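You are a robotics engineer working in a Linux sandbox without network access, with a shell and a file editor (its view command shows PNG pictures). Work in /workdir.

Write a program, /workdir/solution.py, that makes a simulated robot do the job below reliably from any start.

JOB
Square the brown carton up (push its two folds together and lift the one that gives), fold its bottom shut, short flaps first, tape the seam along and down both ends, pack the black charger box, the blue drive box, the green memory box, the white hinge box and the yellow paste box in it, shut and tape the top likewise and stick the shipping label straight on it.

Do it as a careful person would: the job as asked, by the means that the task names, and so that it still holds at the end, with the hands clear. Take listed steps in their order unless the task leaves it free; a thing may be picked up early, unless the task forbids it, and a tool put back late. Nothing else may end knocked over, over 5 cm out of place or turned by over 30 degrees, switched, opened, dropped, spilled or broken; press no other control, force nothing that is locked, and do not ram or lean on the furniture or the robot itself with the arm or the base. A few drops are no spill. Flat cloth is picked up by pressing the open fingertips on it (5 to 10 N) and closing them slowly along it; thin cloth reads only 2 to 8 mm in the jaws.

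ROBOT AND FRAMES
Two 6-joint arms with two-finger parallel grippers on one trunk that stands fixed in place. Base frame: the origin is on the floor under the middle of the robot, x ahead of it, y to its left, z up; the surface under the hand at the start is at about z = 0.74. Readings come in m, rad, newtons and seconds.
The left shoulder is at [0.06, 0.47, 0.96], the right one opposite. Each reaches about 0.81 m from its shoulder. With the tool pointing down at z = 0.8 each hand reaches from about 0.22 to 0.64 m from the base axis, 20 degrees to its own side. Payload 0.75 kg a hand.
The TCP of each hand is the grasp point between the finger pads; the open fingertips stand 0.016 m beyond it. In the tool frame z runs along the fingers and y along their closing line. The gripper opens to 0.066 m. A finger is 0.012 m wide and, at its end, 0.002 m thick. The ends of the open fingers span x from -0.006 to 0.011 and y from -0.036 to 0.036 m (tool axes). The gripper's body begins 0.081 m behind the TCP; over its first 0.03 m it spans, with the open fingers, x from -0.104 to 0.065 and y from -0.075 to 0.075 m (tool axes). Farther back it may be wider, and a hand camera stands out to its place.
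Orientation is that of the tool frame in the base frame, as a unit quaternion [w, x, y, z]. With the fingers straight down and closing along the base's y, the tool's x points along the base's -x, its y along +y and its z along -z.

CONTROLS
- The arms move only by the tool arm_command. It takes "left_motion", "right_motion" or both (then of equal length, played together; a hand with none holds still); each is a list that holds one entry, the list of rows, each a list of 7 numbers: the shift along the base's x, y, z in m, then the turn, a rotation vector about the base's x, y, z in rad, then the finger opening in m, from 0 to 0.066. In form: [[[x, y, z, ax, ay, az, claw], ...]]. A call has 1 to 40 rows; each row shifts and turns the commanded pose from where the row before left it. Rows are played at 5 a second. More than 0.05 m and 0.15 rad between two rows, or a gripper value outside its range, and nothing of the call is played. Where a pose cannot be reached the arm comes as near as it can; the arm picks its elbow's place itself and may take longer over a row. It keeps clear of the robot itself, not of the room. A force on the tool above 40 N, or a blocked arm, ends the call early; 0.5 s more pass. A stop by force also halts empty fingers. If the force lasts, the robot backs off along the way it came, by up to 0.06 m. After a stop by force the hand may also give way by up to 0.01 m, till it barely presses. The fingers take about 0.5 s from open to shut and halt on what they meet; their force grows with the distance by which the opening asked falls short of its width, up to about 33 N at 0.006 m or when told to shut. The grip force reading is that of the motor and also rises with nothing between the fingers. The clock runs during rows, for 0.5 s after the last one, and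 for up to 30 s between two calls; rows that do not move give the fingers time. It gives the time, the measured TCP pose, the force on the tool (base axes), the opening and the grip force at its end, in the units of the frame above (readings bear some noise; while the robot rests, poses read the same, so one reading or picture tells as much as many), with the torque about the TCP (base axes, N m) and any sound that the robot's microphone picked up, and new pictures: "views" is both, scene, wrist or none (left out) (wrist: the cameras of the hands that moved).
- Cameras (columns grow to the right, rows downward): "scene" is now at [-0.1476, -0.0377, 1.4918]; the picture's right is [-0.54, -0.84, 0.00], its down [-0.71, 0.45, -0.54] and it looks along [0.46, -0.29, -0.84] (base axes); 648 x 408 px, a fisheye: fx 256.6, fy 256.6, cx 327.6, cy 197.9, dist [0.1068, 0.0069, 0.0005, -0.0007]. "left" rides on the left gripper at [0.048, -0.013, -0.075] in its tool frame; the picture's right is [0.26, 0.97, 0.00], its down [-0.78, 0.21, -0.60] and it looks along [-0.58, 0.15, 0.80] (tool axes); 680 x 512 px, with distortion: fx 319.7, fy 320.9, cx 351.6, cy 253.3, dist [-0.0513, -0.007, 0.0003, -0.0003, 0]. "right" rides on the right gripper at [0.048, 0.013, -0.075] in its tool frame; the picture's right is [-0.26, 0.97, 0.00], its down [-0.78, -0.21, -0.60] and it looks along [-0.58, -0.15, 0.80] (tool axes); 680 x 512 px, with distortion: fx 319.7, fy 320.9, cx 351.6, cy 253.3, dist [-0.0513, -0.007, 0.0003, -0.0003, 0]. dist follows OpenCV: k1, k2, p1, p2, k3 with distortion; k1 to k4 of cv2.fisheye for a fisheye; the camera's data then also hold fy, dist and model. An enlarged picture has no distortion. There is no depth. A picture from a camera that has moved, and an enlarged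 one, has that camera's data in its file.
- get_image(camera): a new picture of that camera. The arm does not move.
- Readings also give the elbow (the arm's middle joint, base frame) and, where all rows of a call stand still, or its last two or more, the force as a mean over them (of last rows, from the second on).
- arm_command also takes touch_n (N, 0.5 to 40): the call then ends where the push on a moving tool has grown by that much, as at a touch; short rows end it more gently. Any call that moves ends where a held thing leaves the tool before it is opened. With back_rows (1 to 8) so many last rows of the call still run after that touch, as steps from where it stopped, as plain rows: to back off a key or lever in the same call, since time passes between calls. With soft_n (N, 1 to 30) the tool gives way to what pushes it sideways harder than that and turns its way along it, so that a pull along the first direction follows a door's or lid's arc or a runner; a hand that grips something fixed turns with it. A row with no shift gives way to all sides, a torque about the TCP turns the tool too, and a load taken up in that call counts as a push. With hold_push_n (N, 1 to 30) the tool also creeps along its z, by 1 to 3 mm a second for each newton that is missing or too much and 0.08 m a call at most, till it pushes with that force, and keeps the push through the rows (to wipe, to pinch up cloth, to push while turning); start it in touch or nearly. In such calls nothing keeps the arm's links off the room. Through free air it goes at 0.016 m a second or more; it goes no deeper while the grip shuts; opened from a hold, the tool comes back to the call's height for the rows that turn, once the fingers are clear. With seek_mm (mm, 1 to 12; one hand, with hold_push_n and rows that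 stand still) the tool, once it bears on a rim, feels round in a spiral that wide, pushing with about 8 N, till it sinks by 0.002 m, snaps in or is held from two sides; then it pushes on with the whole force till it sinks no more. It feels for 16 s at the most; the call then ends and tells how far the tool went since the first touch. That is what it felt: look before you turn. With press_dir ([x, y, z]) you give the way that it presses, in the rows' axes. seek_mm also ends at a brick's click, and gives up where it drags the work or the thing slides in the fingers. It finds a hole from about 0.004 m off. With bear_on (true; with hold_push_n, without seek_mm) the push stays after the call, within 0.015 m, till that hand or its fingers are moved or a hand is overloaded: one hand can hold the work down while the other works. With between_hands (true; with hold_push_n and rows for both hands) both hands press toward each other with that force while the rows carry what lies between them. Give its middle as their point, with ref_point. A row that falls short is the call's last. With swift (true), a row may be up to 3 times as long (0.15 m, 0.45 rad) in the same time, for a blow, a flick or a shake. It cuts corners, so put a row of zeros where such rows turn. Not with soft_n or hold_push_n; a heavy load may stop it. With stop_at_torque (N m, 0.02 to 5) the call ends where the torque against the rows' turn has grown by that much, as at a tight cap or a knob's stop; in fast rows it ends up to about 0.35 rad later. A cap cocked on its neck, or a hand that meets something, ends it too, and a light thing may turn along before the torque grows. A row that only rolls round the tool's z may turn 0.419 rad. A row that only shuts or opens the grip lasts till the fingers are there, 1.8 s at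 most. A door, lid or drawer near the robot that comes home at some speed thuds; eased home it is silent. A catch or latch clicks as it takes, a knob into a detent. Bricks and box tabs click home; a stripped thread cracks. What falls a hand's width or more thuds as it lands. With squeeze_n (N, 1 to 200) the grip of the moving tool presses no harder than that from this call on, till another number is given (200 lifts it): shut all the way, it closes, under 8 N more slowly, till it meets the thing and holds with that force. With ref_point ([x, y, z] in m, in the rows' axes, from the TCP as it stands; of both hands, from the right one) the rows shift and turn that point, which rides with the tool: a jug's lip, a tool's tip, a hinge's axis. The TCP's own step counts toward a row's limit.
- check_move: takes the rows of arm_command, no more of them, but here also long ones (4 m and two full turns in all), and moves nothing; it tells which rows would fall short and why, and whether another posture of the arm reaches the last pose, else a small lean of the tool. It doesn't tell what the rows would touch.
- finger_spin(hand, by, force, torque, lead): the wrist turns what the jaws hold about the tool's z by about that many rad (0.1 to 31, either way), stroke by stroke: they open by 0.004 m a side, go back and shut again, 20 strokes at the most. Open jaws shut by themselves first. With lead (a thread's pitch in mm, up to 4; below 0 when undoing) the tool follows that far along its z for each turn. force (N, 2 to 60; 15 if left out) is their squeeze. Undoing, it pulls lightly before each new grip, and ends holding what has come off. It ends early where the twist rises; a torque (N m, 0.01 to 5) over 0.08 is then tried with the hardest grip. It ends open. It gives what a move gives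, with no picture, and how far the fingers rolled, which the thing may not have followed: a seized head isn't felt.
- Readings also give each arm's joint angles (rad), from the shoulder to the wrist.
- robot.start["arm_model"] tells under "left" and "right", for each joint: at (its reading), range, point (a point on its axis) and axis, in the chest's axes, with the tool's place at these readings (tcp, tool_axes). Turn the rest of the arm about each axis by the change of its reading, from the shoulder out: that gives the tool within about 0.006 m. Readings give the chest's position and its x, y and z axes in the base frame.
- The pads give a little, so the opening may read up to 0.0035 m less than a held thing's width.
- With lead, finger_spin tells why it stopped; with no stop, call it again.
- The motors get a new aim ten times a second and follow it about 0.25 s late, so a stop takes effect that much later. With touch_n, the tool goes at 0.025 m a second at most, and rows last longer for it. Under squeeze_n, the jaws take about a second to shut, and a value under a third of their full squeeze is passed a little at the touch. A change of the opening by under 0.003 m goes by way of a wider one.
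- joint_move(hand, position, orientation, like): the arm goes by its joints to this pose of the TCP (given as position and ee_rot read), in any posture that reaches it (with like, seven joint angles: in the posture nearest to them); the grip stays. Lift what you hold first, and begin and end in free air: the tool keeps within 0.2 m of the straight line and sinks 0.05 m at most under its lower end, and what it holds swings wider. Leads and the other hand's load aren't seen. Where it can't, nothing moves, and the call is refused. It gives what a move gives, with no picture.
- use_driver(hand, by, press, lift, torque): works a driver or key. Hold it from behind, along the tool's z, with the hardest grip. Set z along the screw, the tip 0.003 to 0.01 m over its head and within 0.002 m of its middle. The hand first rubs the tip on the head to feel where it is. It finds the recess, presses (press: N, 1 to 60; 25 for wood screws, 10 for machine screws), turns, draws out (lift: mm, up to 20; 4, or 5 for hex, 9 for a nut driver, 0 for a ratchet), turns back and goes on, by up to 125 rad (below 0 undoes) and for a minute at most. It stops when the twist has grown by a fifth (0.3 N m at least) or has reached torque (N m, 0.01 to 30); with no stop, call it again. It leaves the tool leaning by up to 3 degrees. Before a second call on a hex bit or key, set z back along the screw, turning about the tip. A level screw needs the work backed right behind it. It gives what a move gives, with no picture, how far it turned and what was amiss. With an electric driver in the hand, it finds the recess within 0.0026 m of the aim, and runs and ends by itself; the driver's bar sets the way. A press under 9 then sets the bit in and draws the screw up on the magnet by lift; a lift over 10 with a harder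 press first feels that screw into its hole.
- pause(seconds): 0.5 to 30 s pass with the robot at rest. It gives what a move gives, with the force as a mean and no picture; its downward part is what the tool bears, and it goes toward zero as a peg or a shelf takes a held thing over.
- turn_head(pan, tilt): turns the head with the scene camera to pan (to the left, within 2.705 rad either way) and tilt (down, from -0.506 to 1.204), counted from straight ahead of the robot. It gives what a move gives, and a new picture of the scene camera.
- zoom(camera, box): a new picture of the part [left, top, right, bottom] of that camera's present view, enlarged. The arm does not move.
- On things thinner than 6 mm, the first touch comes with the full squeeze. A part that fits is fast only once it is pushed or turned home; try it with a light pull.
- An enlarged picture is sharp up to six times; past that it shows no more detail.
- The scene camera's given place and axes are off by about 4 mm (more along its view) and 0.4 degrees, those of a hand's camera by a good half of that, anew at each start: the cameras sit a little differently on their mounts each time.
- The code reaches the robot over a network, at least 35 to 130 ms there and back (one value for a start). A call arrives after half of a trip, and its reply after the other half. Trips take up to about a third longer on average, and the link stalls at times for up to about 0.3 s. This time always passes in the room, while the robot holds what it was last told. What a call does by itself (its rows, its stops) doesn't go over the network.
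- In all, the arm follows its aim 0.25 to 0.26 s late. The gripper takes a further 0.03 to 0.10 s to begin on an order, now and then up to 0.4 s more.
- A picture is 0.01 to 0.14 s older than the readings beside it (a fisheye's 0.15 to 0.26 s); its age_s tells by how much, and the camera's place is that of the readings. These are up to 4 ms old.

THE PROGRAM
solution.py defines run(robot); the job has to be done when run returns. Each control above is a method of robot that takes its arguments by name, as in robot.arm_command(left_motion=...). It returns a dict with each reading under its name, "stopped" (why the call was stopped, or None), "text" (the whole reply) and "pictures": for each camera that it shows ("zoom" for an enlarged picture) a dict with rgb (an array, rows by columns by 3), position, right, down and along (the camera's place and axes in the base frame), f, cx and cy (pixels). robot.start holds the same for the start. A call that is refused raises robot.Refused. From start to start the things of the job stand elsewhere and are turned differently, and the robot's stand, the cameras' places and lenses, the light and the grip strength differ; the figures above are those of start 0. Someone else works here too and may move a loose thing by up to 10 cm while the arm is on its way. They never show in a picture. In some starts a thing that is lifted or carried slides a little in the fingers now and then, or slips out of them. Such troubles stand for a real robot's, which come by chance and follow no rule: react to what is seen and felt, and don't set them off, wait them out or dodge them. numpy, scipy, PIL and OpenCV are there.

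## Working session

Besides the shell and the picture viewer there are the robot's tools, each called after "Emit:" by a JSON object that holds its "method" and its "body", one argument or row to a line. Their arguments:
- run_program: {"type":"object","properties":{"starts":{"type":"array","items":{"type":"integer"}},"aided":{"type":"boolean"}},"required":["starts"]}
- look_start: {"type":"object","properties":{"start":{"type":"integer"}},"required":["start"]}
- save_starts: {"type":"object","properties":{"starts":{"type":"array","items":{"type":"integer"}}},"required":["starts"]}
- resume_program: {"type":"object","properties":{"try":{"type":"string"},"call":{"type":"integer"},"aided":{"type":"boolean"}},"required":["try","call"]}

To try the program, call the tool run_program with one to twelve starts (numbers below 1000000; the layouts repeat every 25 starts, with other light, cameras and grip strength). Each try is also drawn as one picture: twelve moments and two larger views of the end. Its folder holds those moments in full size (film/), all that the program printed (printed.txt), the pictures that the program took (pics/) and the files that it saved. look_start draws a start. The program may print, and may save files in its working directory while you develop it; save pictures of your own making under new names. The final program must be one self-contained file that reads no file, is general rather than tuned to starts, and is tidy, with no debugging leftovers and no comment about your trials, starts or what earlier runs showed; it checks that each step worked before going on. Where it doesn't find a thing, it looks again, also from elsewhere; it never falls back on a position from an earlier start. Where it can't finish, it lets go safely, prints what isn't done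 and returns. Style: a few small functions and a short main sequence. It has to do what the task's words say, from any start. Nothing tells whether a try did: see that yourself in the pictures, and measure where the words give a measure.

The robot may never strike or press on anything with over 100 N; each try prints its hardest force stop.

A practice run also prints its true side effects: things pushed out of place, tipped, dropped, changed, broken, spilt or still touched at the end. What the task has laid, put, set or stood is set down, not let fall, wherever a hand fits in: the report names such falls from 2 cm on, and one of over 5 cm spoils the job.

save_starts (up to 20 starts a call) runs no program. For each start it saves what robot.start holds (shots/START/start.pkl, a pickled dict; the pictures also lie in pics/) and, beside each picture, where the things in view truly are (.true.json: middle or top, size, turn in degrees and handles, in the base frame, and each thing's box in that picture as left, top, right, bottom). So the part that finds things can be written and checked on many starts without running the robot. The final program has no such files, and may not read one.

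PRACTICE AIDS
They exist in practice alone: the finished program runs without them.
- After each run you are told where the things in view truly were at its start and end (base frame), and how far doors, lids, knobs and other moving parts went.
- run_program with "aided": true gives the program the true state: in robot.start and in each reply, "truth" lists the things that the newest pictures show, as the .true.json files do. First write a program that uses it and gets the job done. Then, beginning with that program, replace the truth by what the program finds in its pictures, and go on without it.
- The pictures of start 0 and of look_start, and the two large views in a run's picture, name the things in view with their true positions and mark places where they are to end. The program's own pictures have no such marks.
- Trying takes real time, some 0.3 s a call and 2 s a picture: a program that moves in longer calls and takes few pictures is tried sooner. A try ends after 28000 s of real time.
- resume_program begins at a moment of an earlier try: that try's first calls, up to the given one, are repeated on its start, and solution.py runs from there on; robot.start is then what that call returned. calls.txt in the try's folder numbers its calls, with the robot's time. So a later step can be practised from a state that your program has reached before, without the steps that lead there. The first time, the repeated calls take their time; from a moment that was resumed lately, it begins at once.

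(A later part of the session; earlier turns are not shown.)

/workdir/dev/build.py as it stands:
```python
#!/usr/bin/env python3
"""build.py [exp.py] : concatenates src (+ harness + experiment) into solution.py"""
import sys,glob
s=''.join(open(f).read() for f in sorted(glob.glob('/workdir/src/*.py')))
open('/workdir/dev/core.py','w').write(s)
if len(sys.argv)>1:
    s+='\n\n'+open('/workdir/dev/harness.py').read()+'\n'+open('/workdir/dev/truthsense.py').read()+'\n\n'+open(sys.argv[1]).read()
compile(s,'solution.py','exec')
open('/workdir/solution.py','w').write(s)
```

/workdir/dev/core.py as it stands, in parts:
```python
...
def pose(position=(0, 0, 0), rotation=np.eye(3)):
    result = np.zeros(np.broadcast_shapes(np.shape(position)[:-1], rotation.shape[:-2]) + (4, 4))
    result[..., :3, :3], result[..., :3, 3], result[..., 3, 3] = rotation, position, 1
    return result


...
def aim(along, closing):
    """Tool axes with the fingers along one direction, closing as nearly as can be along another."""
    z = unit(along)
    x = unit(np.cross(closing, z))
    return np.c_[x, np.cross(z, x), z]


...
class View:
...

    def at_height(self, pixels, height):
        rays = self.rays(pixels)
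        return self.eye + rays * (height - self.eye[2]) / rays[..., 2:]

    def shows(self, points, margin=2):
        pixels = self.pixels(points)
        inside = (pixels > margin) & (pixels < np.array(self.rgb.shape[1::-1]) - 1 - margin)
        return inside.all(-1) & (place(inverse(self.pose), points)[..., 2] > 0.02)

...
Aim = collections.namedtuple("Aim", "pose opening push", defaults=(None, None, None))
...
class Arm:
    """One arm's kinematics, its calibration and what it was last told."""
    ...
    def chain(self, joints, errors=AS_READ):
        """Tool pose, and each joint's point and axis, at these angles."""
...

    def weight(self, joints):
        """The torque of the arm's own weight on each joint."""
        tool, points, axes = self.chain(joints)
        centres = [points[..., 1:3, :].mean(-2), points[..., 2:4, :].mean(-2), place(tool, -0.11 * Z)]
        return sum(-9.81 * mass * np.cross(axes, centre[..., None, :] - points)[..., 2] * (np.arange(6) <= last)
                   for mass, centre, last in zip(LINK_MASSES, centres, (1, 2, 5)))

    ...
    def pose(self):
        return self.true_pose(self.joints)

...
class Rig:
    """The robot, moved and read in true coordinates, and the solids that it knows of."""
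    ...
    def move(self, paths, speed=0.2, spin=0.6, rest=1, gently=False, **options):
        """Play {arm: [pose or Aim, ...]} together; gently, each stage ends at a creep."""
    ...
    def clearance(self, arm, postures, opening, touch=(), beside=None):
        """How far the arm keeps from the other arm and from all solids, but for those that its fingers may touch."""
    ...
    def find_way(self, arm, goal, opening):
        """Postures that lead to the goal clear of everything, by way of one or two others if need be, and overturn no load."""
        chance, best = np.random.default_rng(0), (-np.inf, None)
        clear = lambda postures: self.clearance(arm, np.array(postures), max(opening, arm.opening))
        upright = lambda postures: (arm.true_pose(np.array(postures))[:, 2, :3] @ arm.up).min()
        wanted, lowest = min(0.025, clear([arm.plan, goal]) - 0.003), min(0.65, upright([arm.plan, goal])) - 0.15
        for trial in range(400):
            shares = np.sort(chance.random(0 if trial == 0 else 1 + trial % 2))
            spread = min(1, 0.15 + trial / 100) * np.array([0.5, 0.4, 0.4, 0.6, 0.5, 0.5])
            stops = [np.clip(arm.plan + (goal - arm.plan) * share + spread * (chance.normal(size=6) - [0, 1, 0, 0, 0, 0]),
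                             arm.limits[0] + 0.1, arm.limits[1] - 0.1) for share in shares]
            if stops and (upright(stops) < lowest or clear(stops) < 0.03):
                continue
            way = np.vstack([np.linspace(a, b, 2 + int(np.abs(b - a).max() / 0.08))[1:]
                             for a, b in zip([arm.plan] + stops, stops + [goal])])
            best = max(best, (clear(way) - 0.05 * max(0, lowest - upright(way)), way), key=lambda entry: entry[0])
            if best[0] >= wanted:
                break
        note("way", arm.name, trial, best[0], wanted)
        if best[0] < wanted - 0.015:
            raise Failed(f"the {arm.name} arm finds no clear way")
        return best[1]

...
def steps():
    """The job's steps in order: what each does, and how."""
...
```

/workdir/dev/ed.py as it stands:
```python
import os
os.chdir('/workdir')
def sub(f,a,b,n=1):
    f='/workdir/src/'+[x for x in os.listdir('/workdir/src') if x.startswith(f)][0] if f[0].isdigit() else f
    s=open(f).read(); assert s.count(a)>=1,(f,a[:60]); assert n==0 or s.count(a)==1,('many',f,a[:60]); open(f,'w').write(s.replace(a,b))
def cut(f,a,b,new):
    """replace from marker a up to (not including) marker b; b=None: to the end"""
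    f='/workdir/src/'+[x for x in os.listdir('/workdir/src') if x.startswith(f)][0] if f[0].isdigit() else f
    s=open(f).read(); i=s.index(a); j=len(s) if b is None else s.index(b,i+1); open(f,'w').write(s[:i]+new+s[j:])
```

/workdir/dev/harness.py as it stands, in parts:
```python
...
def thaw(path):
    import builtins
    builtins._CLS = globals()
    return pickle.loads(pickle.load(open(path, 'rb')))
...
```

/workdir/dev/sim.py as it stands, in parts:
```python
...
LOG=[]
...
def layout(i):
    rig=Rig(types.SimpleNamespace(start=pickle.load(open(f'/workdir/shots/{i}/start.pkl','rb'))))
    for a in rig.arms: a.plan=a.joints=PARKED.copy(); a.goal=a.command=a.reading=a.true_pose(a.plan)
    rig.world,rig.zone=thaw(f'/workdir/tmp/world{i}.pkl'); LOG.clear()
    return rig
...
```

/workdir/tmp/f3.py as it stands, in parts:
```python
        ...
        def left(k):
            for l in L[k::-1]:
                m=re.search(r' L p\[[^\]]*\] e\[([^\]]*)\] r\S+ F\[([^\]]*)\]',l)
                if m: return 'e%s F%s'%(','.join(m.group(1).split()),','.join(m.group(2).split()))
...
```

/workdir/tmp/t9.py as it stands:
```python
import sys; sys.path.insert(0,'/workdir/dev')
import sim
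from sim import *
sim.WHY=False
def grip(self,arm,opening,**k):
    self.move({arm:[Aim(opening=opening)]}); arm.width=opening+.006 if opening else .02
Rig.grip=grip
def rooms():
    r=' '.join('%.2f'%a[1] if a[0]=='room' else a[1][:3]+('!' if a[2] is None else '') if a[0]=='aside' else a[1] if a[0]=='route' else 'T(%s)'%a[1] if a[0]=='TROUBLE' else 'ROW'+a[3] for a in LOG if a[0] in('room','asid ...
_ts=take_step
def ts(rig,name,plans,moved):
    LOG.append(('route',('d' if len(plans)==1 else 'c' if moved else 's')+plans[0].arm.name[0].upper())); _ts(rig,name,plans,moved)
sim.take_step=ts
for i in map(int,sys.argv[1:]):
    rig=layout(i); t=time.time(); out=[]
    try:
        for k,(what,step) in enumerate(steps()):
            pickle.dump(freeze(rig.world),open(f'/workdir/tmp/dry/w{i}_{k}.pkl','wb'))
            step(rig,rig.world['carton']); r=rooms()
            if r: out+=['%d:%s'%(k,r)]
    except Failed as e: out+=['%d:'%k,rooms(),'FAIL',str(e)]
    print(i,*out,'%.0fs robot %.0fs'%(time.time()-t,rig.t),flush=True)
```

```bash
cd /workdir && cat dev/sim.py
```

```text
"""offline kinematic stand-in: from sim import *; rig=layout(i)"""
import sys,glob,json,pickle,builtins,os,types,time
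_src=''.join(open(f).read() for f in sorted(glob.glob('/workdir/src/*.py')))+open('/workdir/dev/harness.py').read()+open('/workdir/dev/truthsense.py').read()
exec(compile(_src,'core','exec'),globals())
LOG=[]
STARTS=[i for i in range(25) if i!=19]
def note(*a): LOG.append(a)
def keep(*a,**k): pass
snap=checkpoint=wz=probe=witness=stage=keep
def _fake(self,control,**k):
    self.calls=getattr(self,'calls',0)+1
    for a in self.arms:
        a.joints=a.plan; a.reading=a.command; a.width=a.opening+(0 if not len(a.carried) else .02 if a.opening==0 else .006)
        if sys._getframe(3).f_code.co_name=='take_gun' and a.opening==0: a.width=.02
        if a.name+'_motion' in k: self.t=getattr(self,'t',0)+(0.2*len(k[a.name+'_motion'][0])+0.6)/sum('_motion' in x for x in k)
    self.heard='rip'
    return {'stopped':None,'text':''}
Rig.call=_fake
_row=Arm.row
def _checked(self,aim):
    before=self.plan; r=_row(self,aim); q,sp=self.posture(aim.pose,self.plan)
    m=min(15*sp,(q-self.limits[0]).min(),(self.limits[1]-q).min(),0.9-np.abs(q-before).max())
    if m<0.02: LOG.append(('ROW',self.name,round(m,2),sys._getframe(3).f_code.co_name))
    return r
Arm.row=_checked
def locate(rig,name,hands=()): return np.eye(4)
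def find_lean(rig,carton): carton.lean=0
def find_hold(rig,play): pass
def bare_places(c,v): return []
Rig.look=lambda s,a:None
def pack_view(v): pass
def find_folds(rig,carton,numbers): return [90]
def find_carton(rig,expected,former): rig.world['carton']=expected; return True
def tape_shows(rig,carton): return True
Rig.survey=lambda self,p:None
def tones_of(v,p): return np.tile([1,-.2,-.3],(len(p),1))
def find_label(rig,carton): return Sighting(1,float(hasattr(rig.left,'hold')),label_place(carton))
def layout(i):
    rig=Rig(types.SimpleNamespace(start=pickle.load(open(f'/workdir/shots/{i}/start.pkl','rb'))))
    for a in rig.arms: a.plan=a.joints=PARKED.copy(); a.goal=a.command=a.reading=a.true_pose(a.plan)
    rig.world,rig.zone=thaw(f'/workdir/tmp/world{i}.pkl'); LOG.clear()
    return rig
_plan=Rig.plan
def _why(self,arm,make,opening,touch=(),beside=None,onward=False,**ch):
    p=_plan(self,arm,make,opening,touch,beside,onward,**ch); q=p.postures
    if not WHY: LOG[-1]=LOG[-1]+('',); return p
    R={'q%d'%(j+1):np.minimum(q[:,j]-arm.limits[0,j],arm.limits[1,j]-q[:,j])/0.25 for j in range(6)}
    R['sing']=(q[:,4]*np.sign(q[0,4])-0.1)/0.25
    R['jump']=np.r_[0.8-np.abs(np.diff(q,axis=0)).max(-1),1]/0.25
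    poses=densified(np.array([[arm.goal]*onward+[a.pose for a in p.run if a.pose is not None]]))[0]
    R['reach']=(15*arm.solve(poses,q[0])[1]-0.05)/0.25
    links,body,ends=arm.outline(q,opening); n=len(q)
    for k,s in self.world.items():
        k2=k[:5]
        R['link/'+k2]=(s.distance(links).reshape(n,-1).min(1)-0.04)/0.025; R['body/'+k2]=s.distance(body).reshape(n,-1).min(1)/0.025
        if k not in touch: R['end/'+k2]=s.distance(ends).reshape(n,-1).min(1)/0.025
    c=self.clearance(arm,q,opening,touch,beside)/0.025
    k=min(R,key=lambda k:R[k].min()); why='%s@%.0f%%'%(k,100*R[k].argmin()/len(R[k])) if R[k].min()<c+1e-6 else 'other'
    LOG[-1]=LOG[-1]+(why,); return p
WHY=True
Rig.plan=_why
_sweep=Rig.sweep
def _sw(self,points):
    s=_sweep(self,points); k=min((k for k in self.world if k not in('table','carton')),key=lambda k:self.world[k].distance(s.points).min())
    LOG.append(('plan','sweep','-',s.score,{},k[:5])); return s
Rig.sweep=_sw
def report(v=False,lim=.3):
    out=[]
    for a in LOG:
        if a[0]=='plan' and (v or a[3]<lim): out.append('%s %s %.2f %s %s'%(a[1].split('.')[0].replace('plan_',''),a[2][0],a[3],list(a[4].values()) if v else '',a[5] if a[3]<0.6 else ''))
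        if a[0]=='way' and a[3]<0.01: out.append('way %s %d %.3f'%a[1:4])
        if a[0]=='ROW' and str(a[1:2]+a[3:]) not in out: out.append(str(a[1:2]+a[3:]))
    LOG.clear(); return out
def lenient():
    def enter(self,*plans):
        for p in plans:
            a=p.arm; a.plan=a.joints=p.postures[0]; a.goal=a.command=a.true_pose(a.plan); a.opening=p.opening
    Rig.enter=enter; Rig.travel=lambda self,a,q,o:(setattr(a,'plan',q),setattr(a,'goal',a.true_pose(q)))
```

```bash
cd /workdir && sed -i "/sys._getframe(3).f_code.co_name=='take_gun'/d" dev/sim.py; (OMP_NUM_THREADS=1 timeout 560 python3 tmp/t9.py 8 9 22 > tmp/o1.txt 2>&1 & OMP_NUM_THREADS=1 timeout 560 python3 tmp/t9.py 14 1 24 > tmp/o2.txt 2>&1; wait); cat tmp/o1.txt tmp/o2.txt | cut -c1-600
```

```text
8 0:0.11 1:0.31 5:blu dL bla cL blu cL 0.21 6:0.22 7:sR 9:dR dR sR 11:dL sR 12:sR 13:sR 14:0.31 152s robot 955s
9 0:0.41 1:0.33 5:0.32 6:0.33 7:dL sR 9:dR sR 11:sR 12:dR sR 13:sR 14:0.50 50s robot 870s
22 0:0.27 1:0.33 5:0.41 6:0.35 7:dL sR 9:dR sR 11:dL sR 12:dL ROWdrag ROWdrag ROWdrag ROWdrag ROWdrag ROWdrag ROWdrag ROWdrag ROWdrag ROWdrag ROWdrag ROWdrag ROWdrag ROWdrag ROWdrag ROWdrag ROWdrag dL cL sR 13:sR 14:0.50 ROWenter ROWenter ROWenter ROWenter ROWenter ROWenter ROWenter ROWenter ROWenter ROWenter ROWenter ROWenter ROWenter ROWenter ROWenter ROWenter ROWenter ROWenter ROWenter ROWenter ROWenter ROWenter ROWenter ROWenter ROWenter ROWenter ROWenter ROWenter ROWenter ROWenter ROWmove_carton ROWmove_carton ROWmove_carton ROWmove_carton ROWmove_carton ROWmove_carton ROWmove_carton ROWm
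14 0:0.35 1:0.18 5:0.39 6:0.28 7:dL sR 9:dL cL sR 11:dL sR 12:dL sR 13:sR 14:0.36 114s robot 929s
1 0:blu cR bla dL 0.32 1:0.33 5:0.32 6:0.34 7:sR 9:dR sR 11:sR 12:sR 13:dR sR 14:0.50 55s robot 890s
24 0:whi dR yel dR 0.21 0.30 1:0.31 5:0.18 6:0.33 7:dL sR 9:dR sR 11:dL sR 12:sR 13:sR 14:0.50 166s robot 933s
```

```bash
cd /workdir && cat > tmp/t10.py <<'E'
import sys; sys.path.insert(0,'/workdir/dev')
import sim
from sim import *
sim.WHY=False
def grip(self,arm,opening,**k):
    self.move({arm:[Aim(opening=opening)]}); arm.width=opening+.006 if opening else .02
Rig.grip=grip
_r=Arm.row; last=[None]
def row(self,aim):
    n=len(LOG); r=_r(self,aim)
    if len(LOG)>n:
        st=[f.name for f in traceback.extract_stack()][-7:-1]
        if st!=last[0]: print(self.name,np.round(self.plan,2),LOG[-1],st,np.round(aim.pose[:3,3],3)); last[0]=st
    return r
Arm.row=row
i,k0,k1=map(int,sys.argv[1:4])
rig=layout(i); rig.world=thaw(f'/workdir/tmp/dry/w{i}_{k0}.pkl'); print(rig.left.limits)
for k,(what,step) in list(enumerate(steps()))[k0:k1]:
    print('step',k); step(rig,rig.world['carton']); print([a[1:4] for a in LOG if a[0]=='plan'][-3:]); LOG.clear()
E
OMP_NUM_THREADS=1 python3 tmp/t10.py 22 12 15; sed -n 1,40p src/30_calibrate.py
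```

```text
[[-3.054 -1.815  0.035 -3.054 -1.833 -3.054]
 [ 3.054  1.222  3.107  3.054  2.199  3.054]]
step 12
left [ 0.27  1.2   0.64  0.51  0.7  -0.78] ('ROW', 'left', np.float64(0.02), 'feel_surface') ['<module>', 'pack_box', 'take_step', 'drag', 'feel_surface', 'move'] [0.725 0.222 0.781]
left [ 0.27  1.22  0.63  0.51  0.69 -0.79] ('ROW', 'left', np.float64(-0.0), 'play') ['<module>', 'pack_box', 'take_step', 'drag', 'play', 'move'] [0.725 0.222 0.773]
[('plan_inside.<locals>.run', 'right', 0.35522118210982), ('plan_inside.<locals>.run', 'left', -14.02620546526866), ('plan_pick.<locals>.run', 'right', 0.9517112729676699)]
step 13
[('plan_inside.<locals>.run', 'right', 0.3552211821098222), ('plan_inside.<locals>.run', 'left', -14.02620546526866), ('plan_pick.<locals>.run', 'right', 0.23241607800767403)]
step 14
right [-3.06 -1.01  1.87  2.12  2.44 -1.7 ] ('ROW', 'right', np.float64(-2.22), 'travel') ['slide_to_work', 'move_carton', 'approach', 'enter', 'travel', 'move'] [ 0.224 -0.567  1.317]
right [-3.09 -1.22  2.3  -2.93  2.24 -2.67] ('ROW', 'right', np.float64(-2.24), 'travel') ['slide_to_work', 'move_carton', 'approach', 'enter', 'travel', 'hop'] [ 0.236 -0.428  1.337]
right [ 0.   -1.16  2.32 -5.29  0.25 -3.76] ('ROW', 'right', np.float64(-2.24), 'travel') ['slide_to_work', 'move_carton', 'approach', 'enter', 'travel', 'move'] [ 0.272 -0.428  1.306]
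right [-0.6   0.13  2.74 -4.65  0.86 -3.9 ] ('ROW', 'right', np.float64(-1.59), 'play') ['<module>', 'slide_to_work', 'move_carton', 'play', 'move'] [ 0.33  -0.471  0.839]
right [-0.12  0.43  1.97 -5.    0.99 -3.29] ('ROW', 'right', np.float64(-1.95), 'travel') ['<module>', 'slide_to_work', 'move_carton', 'park', 'travel', 'move'] [ 0.497 -0.362  0.873]
[('sweep', '-', np.float64(2.457075351576273)), ('plan_clasp.<locals>.pivot', 'right', 0.7667873004246273), ('plan_clasp.<locals>.turner', 'left', 0.6727910151220916)]


# ---------------------------------------------------------------- calibration

PARKED = np.array([-0.1, -0.35, 1.75, 0.0, 1.55, -0.1])
LOOKOUTS = np.array([[0.94, -0.2, 1.97, -0.29, 0.85, 0.66], [0.89, -0.19, 2.4, -1.22, 0.74, 0.26],
                     [1.12, 0.06, 1.59, -0.66, 1.46, -0.99], [0.84, 0.7, 0.89, -0.47, 1.7, 0.22],
                     [0.9, 0.3, 1.4, 0.1, 1.0, 1.4], [0.53, -0.06, 2.3, 1.15, 0.55, -0.34],
                     [-0.25, -0.06, 2.25, 0.99, 1.17, -1.14], [-0.45, -0.54, 2.31, 0.84, 1.6, -0.82]])


def joint_path(arm, joints, steps=8):
    """Poses that lead the arm straight through its joint space to these angles."""
    return [arm.true_pose(q) for q in np.linspace(arm.plan, joints, steps + 1)[1:]]


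def parked(arm):
    return Plan(1, arm, {}, [], PARKED[None], OPEN)


def park(rig, *arms):
    for arm in arms:
        if np.abs(arm.plan - PARKED).max() > 0.01:
            rig.travel(arm, PARKED, OPEN)


def find_tracks(views):
    """Marks seen in several pictures: rows of (mark, picture), their slopes, and the marks' rough places."""
    sift, found = cv2.SIFT_create(nfeatures=900, contrastThreshold=0.02), []
    for view in views:
        grey = cv2.cvtColor(view.rgb, cv2.COLOR_RGB2GRAY)
        keys, codes = sift.detectAndCompute(grey, None)
        pixels = np.array([key.pt for key in keys]) - 0.25
        found.append((view.slopes(pixels), view.rays(pixels), np.sqrt(codes / codes.sum(1, keepdims=True))))
    first = np.cumsum([0] + [len(f[0]) for f in found])
    links = []
    for i, j in itertools.combinations(range(len(views)), 2):
        if not (views[i].arm or views[j].arm):
            continue
        distance = 2 - 2 * found[i][2] @ found[j][2].T
```

```bash
cd /workdir && python3 - <<'E'
import sys; sys.path.insert(0,'dev')
from ed import *
sub('20','''        clear = lambda postures: self.clearance(arm, np.array(postures), max(opening, arm.opening))
''','''        clear = lambda postures: min(self.clearance(arm, np.array(postures), max(opening, arm.opening)),
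                                     arm.outreach(np.array(postures)).min() - 0.06)
''')
sub('20','''    def weight(self, joints):''','''    def outreach(self, joints):
        """How far the wrist stands ahead of the shoulder's upright axis."""
        return (self.chain(joints * [0, 1, 1, 0, 0, 0])[1][..., 3, :] - self.shoulder)[..., 0]

    def weight(self, joints):''')
cut('10','    def at_height','    def shows','')
E
OMP_NUM_THREADS=1 python3 tmp/t10.py 22 13 15; grep -rn at_height dev/*.py tmp/*.py | head -3; python3 dev/build.py dev/e.py; cat dev/e.py
```

```text
[[-3.054 -1.815  0.035 -3.054 -1.833 -3.054]
 [ 3.054  1.222  3.107  3.054  2.199  3.054]]
step 13
[('plan_inside.<locals>.run', 'right', 0.3552211821098222), ('plan_inside.<locals>.run', 'left', -14.02620546526866), ('plan_pick.<locals>.run', 'right', 0.23241607800767403)]
step 14
[('sweep', '-', np.float64(2.457075351576273)), ('plan_clasp.<locals>.pivot', 'right', 0.7667873004246307), ('plan_clasp.<locals>.turner', 'left', 0.6727910151220917)]
dev/core.py:208:    def at_height(self, pixels, height):
tmp/v7.py:8:    v=sur[7]; u=v.pixels(S[:3,3]); v.pose=v.told; told=v.at_height(u,F[2,3])
def main(robot):
    rig=Rig(robot); rig.calls=0; calibrate(rig); scan(rig); rig.step=0; checkpoint(rig); job(rig)
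```

Emit:
{"method": "run_program", "body": {
  "starts": [83,89,97,84,99,76,75,77,79,80,82,90],
  "aided": true
}}

```text
start 83: the program ran to its end; ended at 2021 s after 805 calls; force stops 0; side effects: none; picture: runs/074_start83/film.png
truly, at the start (base frame, m): brown carton middle [0.346, -0.259, 0.742], turned -79.0 degrees; black charger box middle [0.232, 0.025, 0.758], turned -116.0 degrees; brown carton inside top [0.302, -0.267, 0.833], turned -79.0 degrees; blue drive box middle [0.333, 0.052, 0.751], turned 82.0 degrees; green memory box middle [0.582, -0.011, 0.749], turned 49.0 degrees; white hinge box middle [0.555, -0.21, 0.754], turned 70.0 degrees; yellow paste box middle [0.582, -0.419, 0.751], turned -159.0 degrees; shipping label middle [0.432, -0.015, 0.815], turned -84.0 degrees; label feeder middle [0.454, -0.013, 0.777], turned -84.0 degrees; brown carton back wall middle [0.379, -0.435, 0.752], turned to 178.0 degrees (shut 90.0, open 0.0); brown carton back top flap middle [0.474, -0.418, 0.752], turned to 0.0 degrees (shut 90.0, open 0.0); brown carton back bottom flap middle [0.284, -0.453, 0.752], turned to 0.0 degrees (shut 90.0, open 0.0); lithium cell middle [0.334, 0.193, 0.755], turned -90.0 degrees; lithium cell middle [0.372, 0.193, 0.755], turned -90.0 degrees; lithium cell middle [0.296, 0.193, 0.755], turned 90.0 degrees; lithium cell middle [0.41, 0.193, 0.755], turned -90.0 degrees
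truly, at the end (base frame, m): brown carton middle [0.489, -0.202, 0.792], turned -59.0 degrees; shipping label middle [0.432, -0.015, 0.815], turned -84.0 degrees; brown carton right top flap middle [0.45, -0.315, 0.839], turned to 90.0 degrees (shut 90.0, open 0.0); brown carton back top flap middle [0.372, -0.274, 0.843], turned to 90.1 degrees (shut 90.0, open 0.0); brown carton right wall middle [0.473, -0.354, 0.792], turned to 89.4 degrees (shut 90.0, open 0.0); grey pack shell middle [0.268, 0.49, 0.746], turned -90.0 degrees; red tape gun middle [0.428, -0.62, 0.769], turned -4.0 degrees; brown carton back wall middle [0.332, -0.298, 0.792], turned to 90.6 degrees (shut 90.0, open 0.0); brown carton front top flap middle [0.45, -0.225, 0.843], turned to 90.2 degrees (shut 90.0, open 0.0); brown carton left top flap middle [0.372, -0.184, 0.839], turned to 90.0 degrees (shut 90.0, open 0.0); lithium cell middle [0.334, 0.277, 0.755], turned -90.0 degrees; lithium cell middle [0.372, 0.277, 0.755], turned 90.0 degrees; lithium cell middle [0.296, 0.277, 0.755], turned -90.0 degrees; lithium cell middle [0.41, 0.277, 0.755], turned 90.0 degrees; lithium cell middle [0.448, 0.277, 0.755], turned -90.0 degrees
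truly, parts that move: brown carton back wall turns from 90 (shut) to 0 (open) degrees: 178 at the start, 45 to 178 on the way, 90.6 at the end; brown carton back top flap turns from 90 (shut) to 0 (open) degrees: 0 at the start, 0 to 90.3 on the way, 90.1 at the end; brown carton back bottom flap turns from 90 (shut) to 0 (open) degrees: 0 at the start, 0 to 90.3 on the way, 90 at the end; brown carton left wall turns from 90 (shut) to 0 (open) degrees: 2 at the start, 2 to 135 on the way, 89.4 at the end; brown carton front top flap turns from 90 (shut) to 0 (open) degrees: 0 at the start, -2.1 to 90.3 on the way, 90.2 at the end; brown carton left top flap turns from 90 (shut) to 0 (open) degrees: 0 at the start, 0 to 142.5 on the way, 90 at the end; brown carton front bottom flap turns from 90 (shut) to 0 (open) degrees: 0 at the start, 0 to 90.3 on the way, 90 at the end; brown carton left bottom flap turns from 90 (shut) to 0 (open) degrees: 0 at the start, 0 to 149.9 on the way, 89.8 at the end
ERR step 17 call 805 the carton is not to be seen ['lay_strip', 'lay_tape', 'land', 'locate']

start 89: the program ran to its end; ended at 1643 s after 695 calls; force stops 2, the hardest at 56 N; side effects: none; picture: runs/074_start89/film.png
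truly, at the start (base frame, m): brown carton middle [0.34, -0.037, 0.742], turned -83.0 degrees; black charger box middle [0.239, 0.226, 0.758], turned -118.0 degrees; brown carton inside top [0.295, -0.042, 0.833], turned -83.0 degrees; blue drive box middle [0.342, 0.178, 0.751], turned 110.0 degrees; green memory box middle [0.642, 0.194, 0.749], turned -142.0 degrees; white hinge box middle [0.581, 0.049, 0.754], turned -47.0 degrees; yellow paste box middle [0.583, -0.236, 0.751], turned 111.0 degrees; shipping label middle [0.447, 0.19, 0.815], turned -99.0 degrees; label feeder middle [0.469, 0.186, 0.777], turned -99.0 degrees; brown carton back wall middle [0.363, -0.215, 0.752], turned to 178.0 degrees (shut 90.0, open 0.0); brown carton left wall middle [0.336, -0.007, 0.749], turned to 2.0 degrees (shut 90.0, open 0.0); brown carton front bottom flap middle [0.244, -0.049, 0.742], turned to 0.0 degrees (shut 90.0, open 0.0); brown carton back bottom flap middle [0.267, -0.227, 0.752], turned to 0.0 degrees (shut 90.0, open 0.0); brown carton left bottom flap middle [0.244, -0.019, 0.749], turned to 0.0 degrees (shut 90.0, open 0.0); brown carton front top flap middle [0.435, -0.024, 0.742], turned to 0.0 degrees (shut 90.0, open 0.0); brown carton back top flap middle [0.459, -0.203, 0.752], turned to 0.0 degrees (shut 90.0, open 0.0)
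truly, at the end (base frame, m): brown carton middle [0.478, -0.143, 0.792], turned -57.0 degrees; shipping label middle [0.373, -0.207, 0.845], turned -146.0 degrees; lithium cell middle [0.333, 0.477, 0.755], turned -90.0 degrees; lithium cell middle [0.371, 0.477, 0.755], turned 90.0 degrees; lithium cell middle [0.295, 0.477, 0.755], turned -90.0 degrees; lithium cell middle [0.409, 0.477, 0.755], turned 90.0 degrees; lithium cell middle [0.333, 0.393, 0.755], turned -90.0 degrees; lithium cell middle [0.447, 0.477, 0.755], turned -90.0 degrees; lithium cell middle [0.371, 0.393, 0.755], turned -90.0 degrees; lithium cell middle [0.295, 0.393, 0.755], turned 90.0 degrees; cell cradle middle [0.37, 0.435, 0.744], turned -90.0 degrees; lithium cell middle [0.409, 0.393, 0.755], turned -90.0 degrees; brown carton right top flap middle [0.444, -0.258, 0.839], turned to 90.0 degrees (shut 90.0, open 0.0); red tape gun middle [0.449, -0.408, 0.769], turned 23.0 degrees; brown carton back top flap middle [0.364, -0.22, 0.843], turned to 90.0 degrees (shut 90.0, open 0.0); brown carton right wall middle [0.469, -0.296, 0.792], turned to 89.6 degrees (shut 90.0, open 0.0)
truly, parts that move: brown carton back wall turns from 90 (shut) to 0 (open) degrees: 178 at the start, 45 to 178 on the way, 90.4 at the end; brown carton left wall turns from 90 (shut) to 0 (open) degrees: 2 at the start, 2 to 135 on the way, 89.6 at the end; brown carton front bottom flap turns from 90 (shut) to 0 (open) degrees: 0 at the start, 0 to 90.3 on the way, 90 at the end; brown carton back bottom flap turns from 90 (shut) to 0 (open) degrees: 0 at the start, 0 to 90.3 on the way, 90 at the end; brown carton left bottom flap turns from 90 (shut) to 0 (open) degrees: 0 at the start, 0 to 146.7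 on the way, 89.7 at the end; brown carton front top flap turns from 90 (shut) to 0 (open) degrees: 0 at the start, -1.3 to 90.3 on the way, 90.2 at the end; brown carton back top flap turns from 90 (shut) to 0 (open) degrees: 0 at the start, -0.4 to 90.3 on the way, 90 at the end; brown carton left top flap turns from 90 (shut) to 0 (open) degrees: 0 at the start, 0 to 142.5 on the way, 90 at the end
END

start 97: the program ran to its end; ended at 1489 s after 613 calls; force stops 1, the hardest at 56 N; side effects: none; picture: runs/074_start97/film.png
truly, at the start (base frame, m): black charger box middle [0.332, 0.162, 0.758], turned -84.0 degrees; brown carton inside top [0.426, -0.026, 0.833], turned -98.0 degrees; blue drive box middle [0.448, 0.227, 0.751], turned 79.0 degrees; green memory box middle [0.675, -0.128, 0.749], turned -160.0 degrees; white hinge box middle [0.717, 0.21, 0.754], turned -158.0 degrees; yellow paste box middle [0.645, -0.31, 0.751], turned -57.0 degrees; shipping label middle [0.564, 0.204, 0.815], turned -92.0 degrees; brown carton back bottom flap middle [0.348, -0.196, 0.752], turned to 0.0 degrees (shut 90.0, open 0.0); grey pack shell middle [0.368, 0.69, 0.746], turned -90.0 degrees; brown carton back wall middle [0.443, -0.21, 0.752], turned to 178.0 degrees (shut 90.0, open 0.0); brown carton front bottom flap middle [0.374, -0.018, 0.742], turned to 0.0 degrees (shut 90.0, open 0.0); brown carton left bottom flap middle [0.383, 0.011, 0.749], turned to 0.0 degrees (shut 90.0, open 0.0); brown carton left wall middle [0.474, -0.003, 0.749], turned to 2.0 degrees (shut 90.0, open 0.0); brown carton back top flap middle [0.539, -0.224, 0.752], turned to 0.0 degrees (shut 90.0, open 0.0); brown carton front top flap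 middle [0.565, -0.047, 0.742], turned to 0.0 degrees (shut 90.0, open 0.0); lithium cell middle [0.396, 0.477, 0.755], turned -90.0 degrees
truly, at the end (base frame, m): brown carton middle [0.485, -0.173, 0.792], turned -60.0 degrees; shipping label middle [0.373, -0.232, 0.845], turned -149.0 degrees; brown carton right top flap middle [0.443, -0.286, 0.839], turned to 90.0 degrees (shut 90.0, open 0.0); lithium cell middle [0.396, 0.477, 0.755], turned -90.0 degrees; brown carton back top flap middle [0.366, -0.243, 0.843], turned to 90.0 degrees (shut 90.0, open 0.0); lithium cell middle [0.434, 0.477, 0.755], turned -90.0 degrees; lithium cell middle [0.396, 0.393, 0.755], turned 90.0 degrees; lithium cell middle [0.472, 0.477, 0.755], turned 90.0 degrees; brown carton right wall middle [0.466, -0.326, 0.792], turned to 89.3 degrees (shut 90.0, open 0.0); lithium cell middle [0.434, 0.393, 0.755], turned -90.0 degrees; brown carton back wall middle [0.327, -0.266, 0.792], turned to 90.7 degrees (shut 90.0, open 0.0); lithium cell middle [0.472, 0.393, 0.755], turned -90.0 degrees; lithium cell middle [0.51, 0.477, 0.755], turned 90.0 degrees; cell cradle middle [0.47, 0.435, 0.744], turned -90.0 degrees; red tape gun middle [0.533, -0.461, 0.769], turned 16.0 degrees; lithium cell middle [0.51, 0.393, 0.755], turned -90.0 degrees
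truly, parts that move: brown carton back bottom flap turns from 90 (shut) to 0 (open) degrees: 0 at the start, -1.5 to 90.3 on the way, 90 at the end; brown carton back wall turns from 90 (shut) to 0 (open) degrees: 178 at the start, 45 to 178 on the way, 90.7 at the end; brown carton front bottom flap turns from 90 (shut) to 0 (open) degrees: 0 at the start, -1.4 to 90.3 on the way, 90 at the end; brown carton left bottom flap turns from 90 (shut) to 0 (open) degrees: 0 at the start, 0 to 150.4 on the way, 89.7 at the end; brown carton left wall turns from 90 (shut) to 0 (open) degrees: 2 at the start, 2 to 90.1 on the way, 89.3 at the end; brown carton back top flap turns from 90 (shut) to 0 (open) degrees: 0 at the start, 0 to 90.3 on the way, 90 at the end; brown carton front top flap turns from 90 (shut) to 0 (open) degrees: 0 at the start, -0.3 to 90.3 on the way, 90.2 at the end; brown carton right bottom flap turns from 90 (shut) to 0 (open) degrees: -0 at the start, -0 to 150.2 on the way, 89.7 at the end
END

start 84: the program ran to its end; ended at 1209 s after 544 calls; force stops 0; side effects: none; picture: runs/074_start84/film.png
truly, at the start (base frame, m): black charger box middle [0.345, 0.09, 0.758], turned -87.0 degrees; brown carton inside top [0.415, -0.175, 0.833], turned -90.0 degrees; blue drive box middle [0.449, 0.065, 0.751], turned 59.0 degrees; green memory box middle [0.662, -0.12, 0.749], turned -103.0 degrees; white hinge box middle [0.693, -0.239, 0.754], turned -9.0 degrees; yellow paste box middle [0.678, -0.386, 0.751], turned -164.0 degrees; shipping label middle [0.558, 0.1, 0.815], turned -90.0 degrees; brown carton left bottom flap middle [0.368, -0.145, 0.749], turned to 0.0 degrees (shut 90.0, open 0.0); brown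 carton front bottom flap middle [0.364, -0.175, 0.742], turned to 0.0 degrees (shut 90.0, open 0.0); brown carton back bottom flap middle [0.364, -0.355, 0.752], turned to 0.0 degrees (shut 90.0, open 0.0); brown carton left wall middle [0.46, -0.145, 0.749], turned to 2.0 degrees (shut 90.0, open 0.0); brown carton back wall middle [0.46, -0.355, 0.752], turned to 178.0 degrees (shut 90.0, open 0.0); lithium cell middle [0.395, 0.243, 0.755], turned 90.0 degrees; brown carton left top flap middle [0.552, -0.145, 0.749], turned to 0.0 degrees (shut 90.0, open 0.0); brown carton front top flap middle [0.556, -0.175, 0.742], turned to 0.0 degrees (shut 90.0, open 0.0); lithium cell middle [0.433, 0.243, 0.755], turned -90.0 degrees
truly, at the end (base frame, m): brown carton middle [0.484, -0.164, 0.792], turned -58.0 degrees; shipping label middle [0.376, -0.228, 0.845], turned -147.0 degrees; brown carton right top flap middle [0.447, -0.279, 0.839], turned to 90.0 degrees (shut 90.0, open 0.0); grey pack shell middle [0.368, 0.54, 0.746], turned -90.0 degrees; brown carton back top flap middle [0.368, -0.239, 0.843], turned to 90.0 degrees (shut 90.0, open 0.0); brown carton right wall middle [0.471, -0.317, 0.792], turned to 89.3 degrees (shut 90.0, open 0.0); red tape gun middle [0.459, -0.625, 0.769], turned -1.0 degrees; brown carton back wall middle [0.329, -0.263, 0.792], turned to 90.7 degrees (shut 90.0, open 0.0); lithium cell middle [0.395, 0.327, 0.755], turned -90.0 degrees; lithium cell middle [0.433, 0.327, 0.755], turned -90.0 degrees; lithium cell middle [0.471, 0.327, 0.755], turned 90.0 degrees; brown carton front top flap middle [0.446, -0.189, 0.843], turned to 90.2 degrees (shut 90.0, open 0.0); lithium cell middle [0.509, 0.327, 0.755], turned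 90.0 degrees; brown carton left top flap middle [0.367, -0.149, 0.839], turned to 90.0 degrees (shut 90.0, open 0.0); lithium cell middle [0.395, 0.243, 0.755], turned 90.0 degrees; cell cradle middle [0.47, 0.285, 0.744], turned -90.0 degrees
truly, parts that move: brown carton left bottom flap turns from 90 (shut) to 0 (open) degrees: 0 at the start, 0 to 149.7 on the way, 89.7 at the end; brown carton front bottom flap turns from 90 (shut) to 0 (open) degrees: 0 at the start, 0 to 90.3 on the way, 90 at the end; brown carton back bottom flap turns from 90 (shut) to 0 (open) degrees: 0 at the start, 0 to 90.4 on the way, 90 at the end; brown carton left wall turns from 90 (shut) to 0 (open) degrees: 2 at the start, 2 to 135 on the way, 89.3 at the end; brown carton back wall turns from 90 (shut) to 0 (open) degrees: 178 at the start, 45 to 178 on the way, 90.7 at the end; brown carton left top flap turns from 90 (shut) to 0 (open) degrees: 0 at the start, 0 to 142.5 on the way, 90 at the end; brown carton front top flap turns from 90 (shut) to 0 (open) degrees: 0 at the start, -1.1 to 90.3 on the way, 90.2 at the end; brown carton back top flap turns from 90 (shut) to 0 (open) degrees: 0 at the start, 0 to 90.3 on the way, 90 at the end
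END

start 99: the program ran to its end; ended at 1530 s after 665 calls; force stops 0; side effects: none; picture: runs/074_start99/film.png
truly, at the start (base frame, m): black charger box middle [0.219, 0.078, 0.758], turned -90.0 degrees; brown carton inside top [0.353, -0.135, 0.833], turned -118.0 degrees; blue drive box middle [0.332, 0.068, 0.751], turned 93.0 degrees; green memory box middle [0.586, -0.044, 0.749], turned 9.0 degrees; white hinge box middle [0.573, -0.243, 0.754], turned 159.0 degrees; yellow paste box middle [0.59, -0.431, 0.751], turned 84.0 degrees; shipping label middle [0.425, 0.066, 0.815], turned -95.0 degrees; label feeder middle [0.448, 0.064, 0.777], turned -95.0 degrees; brown carton back wall middle [0.309, -0.315, 0.752], turned to 178.0 degrees (shut 90.0, open 0.0); lithium cell middle [0.295, 0.193, 0.755], turned 90.0 degrees; lithium cell middle [0.333, 0.193, 0.755], turned -90.0 degrees; brown carton left bottom flap middle [0.325, -0.087, 0.749], turned to 0.0 degrees (shut 90.0, open 0.0); brown carton back bottom flap middle [0.224, -0.271, 0.752], turned to 0.0 degrees (shut 90.0, open 0.0); lithium cell middle [0.371, 0.193, 0.755], turned -90.0 degrees; brown carton back top flap middle [0.394, -0.36, 0.752], turned to 0.0 degrees (shut 90.0, open 0.0); brown carton front bottom flap middle [0.307, -0.111, 0.742], turned to 0.0 degrees (shut 90.0, open 0.0)
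truly, at the end (base frame, m): brown carton middle [0.49, -0.175, 0.792], turned -60.0 degrees; shipping label middle [0.379, -0.234, 0.845], turned -150.0 degrees; brown carton right top flap middle [0.448, -0.288, 0.839], turned to 90.0 degrees (shut 90.0, open 0.0); red tape gun middle [0.391, -0.627, 0.769], turned 10.0 degrees; brown carton back top flap middle [0.371, -0.245, 0.843], turned to 89.9 degrees (shut 90.0, open 0.0); grey pack shell middle [0.268, 0.49, 0.746], turned -90.0 degrees; brown carton right wall middle [0.471, -0.327, 0.792], turned to 89.3 degrees (shut 90.0, open 0.0); brown carton back wall middle [0.331, -0.268, 0.792], turned to 90.7 degrees (shut 90.0, open 0.0); lithium cell middle [0.333, 0.277, 0.755], turned -90.0 degrees; brown carton front top flap middle [0.45, -0.198, 0.843], turned to 90.2 degrees (shut 90.0, open 0.0); lithium cell middle [0.371, 0.277, 0.755], turned 90.0 degrees; lithium cell middle [0.295, 0.277, 0.755], turned -90.0 degrees; lithium cell middle [0.409, 0.277, 0.755], turned 90.0 degrees; lithium cell middle [0.447, 0.277, 0.755], turned -90.0 degrees; brown carton left top flap middle [0.373, -0.155, 0.839], turned to 90.0 degrees (shut 90.0, open 0.0); leaflet middle [0.674, 0.39, 0.873], turned -90.0 degrees
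truly, parts that move: brown carton back wall turns from 90 (shut) to 0 (open) degrees: 178 at the start, 45 to 178 on the way, 90.7 at the end; brown carton left bottom flap turns from 90 (shut) to 0 (open) degrees: 0 at the start, 0 to 149.5 on the way, 89.7 at the end; brown carton back bottom flap turns from 90 (shut) to 0 (open) degrees: 0 at the start, 0 to 90.3 on the way, 90 at the end; brown carton back top flap turns from 90 (shut) to 0 (open) degrees: 0 at the start, 0 to 90.3 on the way, 89.9 at the end; brown carton front bottom flap turns from 90 (shut) to 0 (open) degrees: 0 at the start, 0 to 90.3 on the way, 90 at the end; brown carton left wall turns from 90 (shut) to 0 (open) degrees: 2 at the start, 2 to 135 on the way, 89.3 at the end; brown carton left top flap turns from 90 (shut) to 0 (open) degrees: 0 at the start, 0 to 142.5 on the way, 90 at the end; brown carton front top flap turns from 90 (shut) to 0 (open) degrees: 0 at the start, -1.5 to 90.3 on the way, 90.2 at the end
END

start 76: the program ran to its end; ended at 1224 s after 548 calls; force stops 0; side effects: none; picture: runs/074_start76/film.png
truly, at the start (base frame, m): brown carton middle [0.41, -0.275, 0.742], turned -90.0 degrees; black charger box middle [0.295, -0.01, 0.758], turned -87.0 degrees; brown carton inside top [0.365, -0.275, 0.833], turned -90.0 degrees; blue drive box middle [0.393, -0.063, 0.751], turned -180.0 degrees; green memory box middle [0.623, -0.124, 0.749], turned 20.0 degrees; white hinge box middle [0.637, -0.216, 0.754], turned -154.0 degrees; yellow paste box middle [0.665, -0.328, 0.751], turned 94.0 degrees; shipping label middle [0.508, 0.0, 0.815], turned -90.0 degrees; lithium cell middle [0.346, 0.143, 0.755], turned 90.0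 degrees; lithium cell middle [0.384, 0.143, 0.755], turned -90.0 degrees; lithium cell middle [0.422, 0.143, 0.755], turned -90.0 degrees; brown carton back bottom flap middle [0.314, -0.455, 0.752], turned to 0.0 degrees (shut 90.0, open 0.0); brown carton left bottom flap middle [0.318, -0.245, 0.749], turned to 0.0 degrees (shut 90.0, open 0.0); brown carton front bottom flap middle [0.314, -0.275, 0.742], turned to 0.0 degrees (shut 90.0, open 0.0); label feeder middle [0.531, 0.0, 0.777], turned -90.0 degrees; brown carton back wall middle [0.41, -0.455, 0.752], turned to 178.0 degrees (shut 90.0, open 0.0)
truly, at the end (base frame, m): brown carton middle [0.488, -0.17, 0.792], turned -59.0 degrees; shipping label middle [0.375, -0.233, 0.846], turned -149.0 degrees; brown carton right top flap middle [0.448, -0.283, 0.839], turned to 90.0 degrees (shut 90.0, open 0.0); brown carton back top flap middle [0.371, -0.242, 0.843], turned to 90.1 degrees (shut 90.0, open 0.0); grey pack shell middle [0.318, 0.44, 0.746], turned -90.0 degrees; brown carton right wall middle [0.472, -0.323, 0.792], turned to 89.3 degrees (shut 90.0, open 0.0); brown carton back wall middle [0.331, -0.265, 0.792], turned to 90.7 degrees (shut 90.0, open 0.0); red tape gun middle [0.411, -0.724, 0.769], turned 3.0 degrees; brown carton front top flap middle [0.449, -0.193, 0.843], turned to 90.2 degrees (shut 90.0, open 0.0); brown carton left top flap middle [0.371, -0.152, 0.839], turned to 90.0 degrees (shut 90.0, open 0.0)
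truly, parts that move: brown carton back bottom flap turns from 90 (shut) to 0 (open) degrees: 0 at the start, 0 to 90.3 on the way, 90 at the end; brown carton left bottom flap turns from 90 (shut) to 0 (open) degrees: 0 at the start, 0 to 148.6 on the way, 89.7 at the end; brown carton front bottom flap turns from 90 (shut) to 0 (open) degrees: 0 at the start, 0 to 90.3 on the way, 90 at the end; brown carton back wall turns from 90 (shut) to 0 (open) degrees: 178 at the start, 45 to 178 on the way, 90.7 at the end; brown carton left wall turns from 90 (shut) to 0 (open) degrees: 2 at the start, 2 to 135 on the way, 89.3 at the end; brown carton left top flap turns from 90 (shut) to 0 (open) degrees: 0 at the start, 0 to 142.5 on the way, 90 at the end; brown carton front top flap turns from 90 (shut) to 0 (open) degrees: 0 at the start, -0.6 to 90.3 on the way, 90.2 at the end; brown carton back top flap turns from 90 (shut) to 0 (open) degrees: 0 at the start, -0.9 to 90.3 on the way, 90.1 at the end
END

start 75: the program ran to its end; ended at 1197 s after 537 calls; force stops 1, the hardest at 50 N; side effects: sp label is still touched; sp label does not stay where it was left; picture: runs/074_start75/film.png
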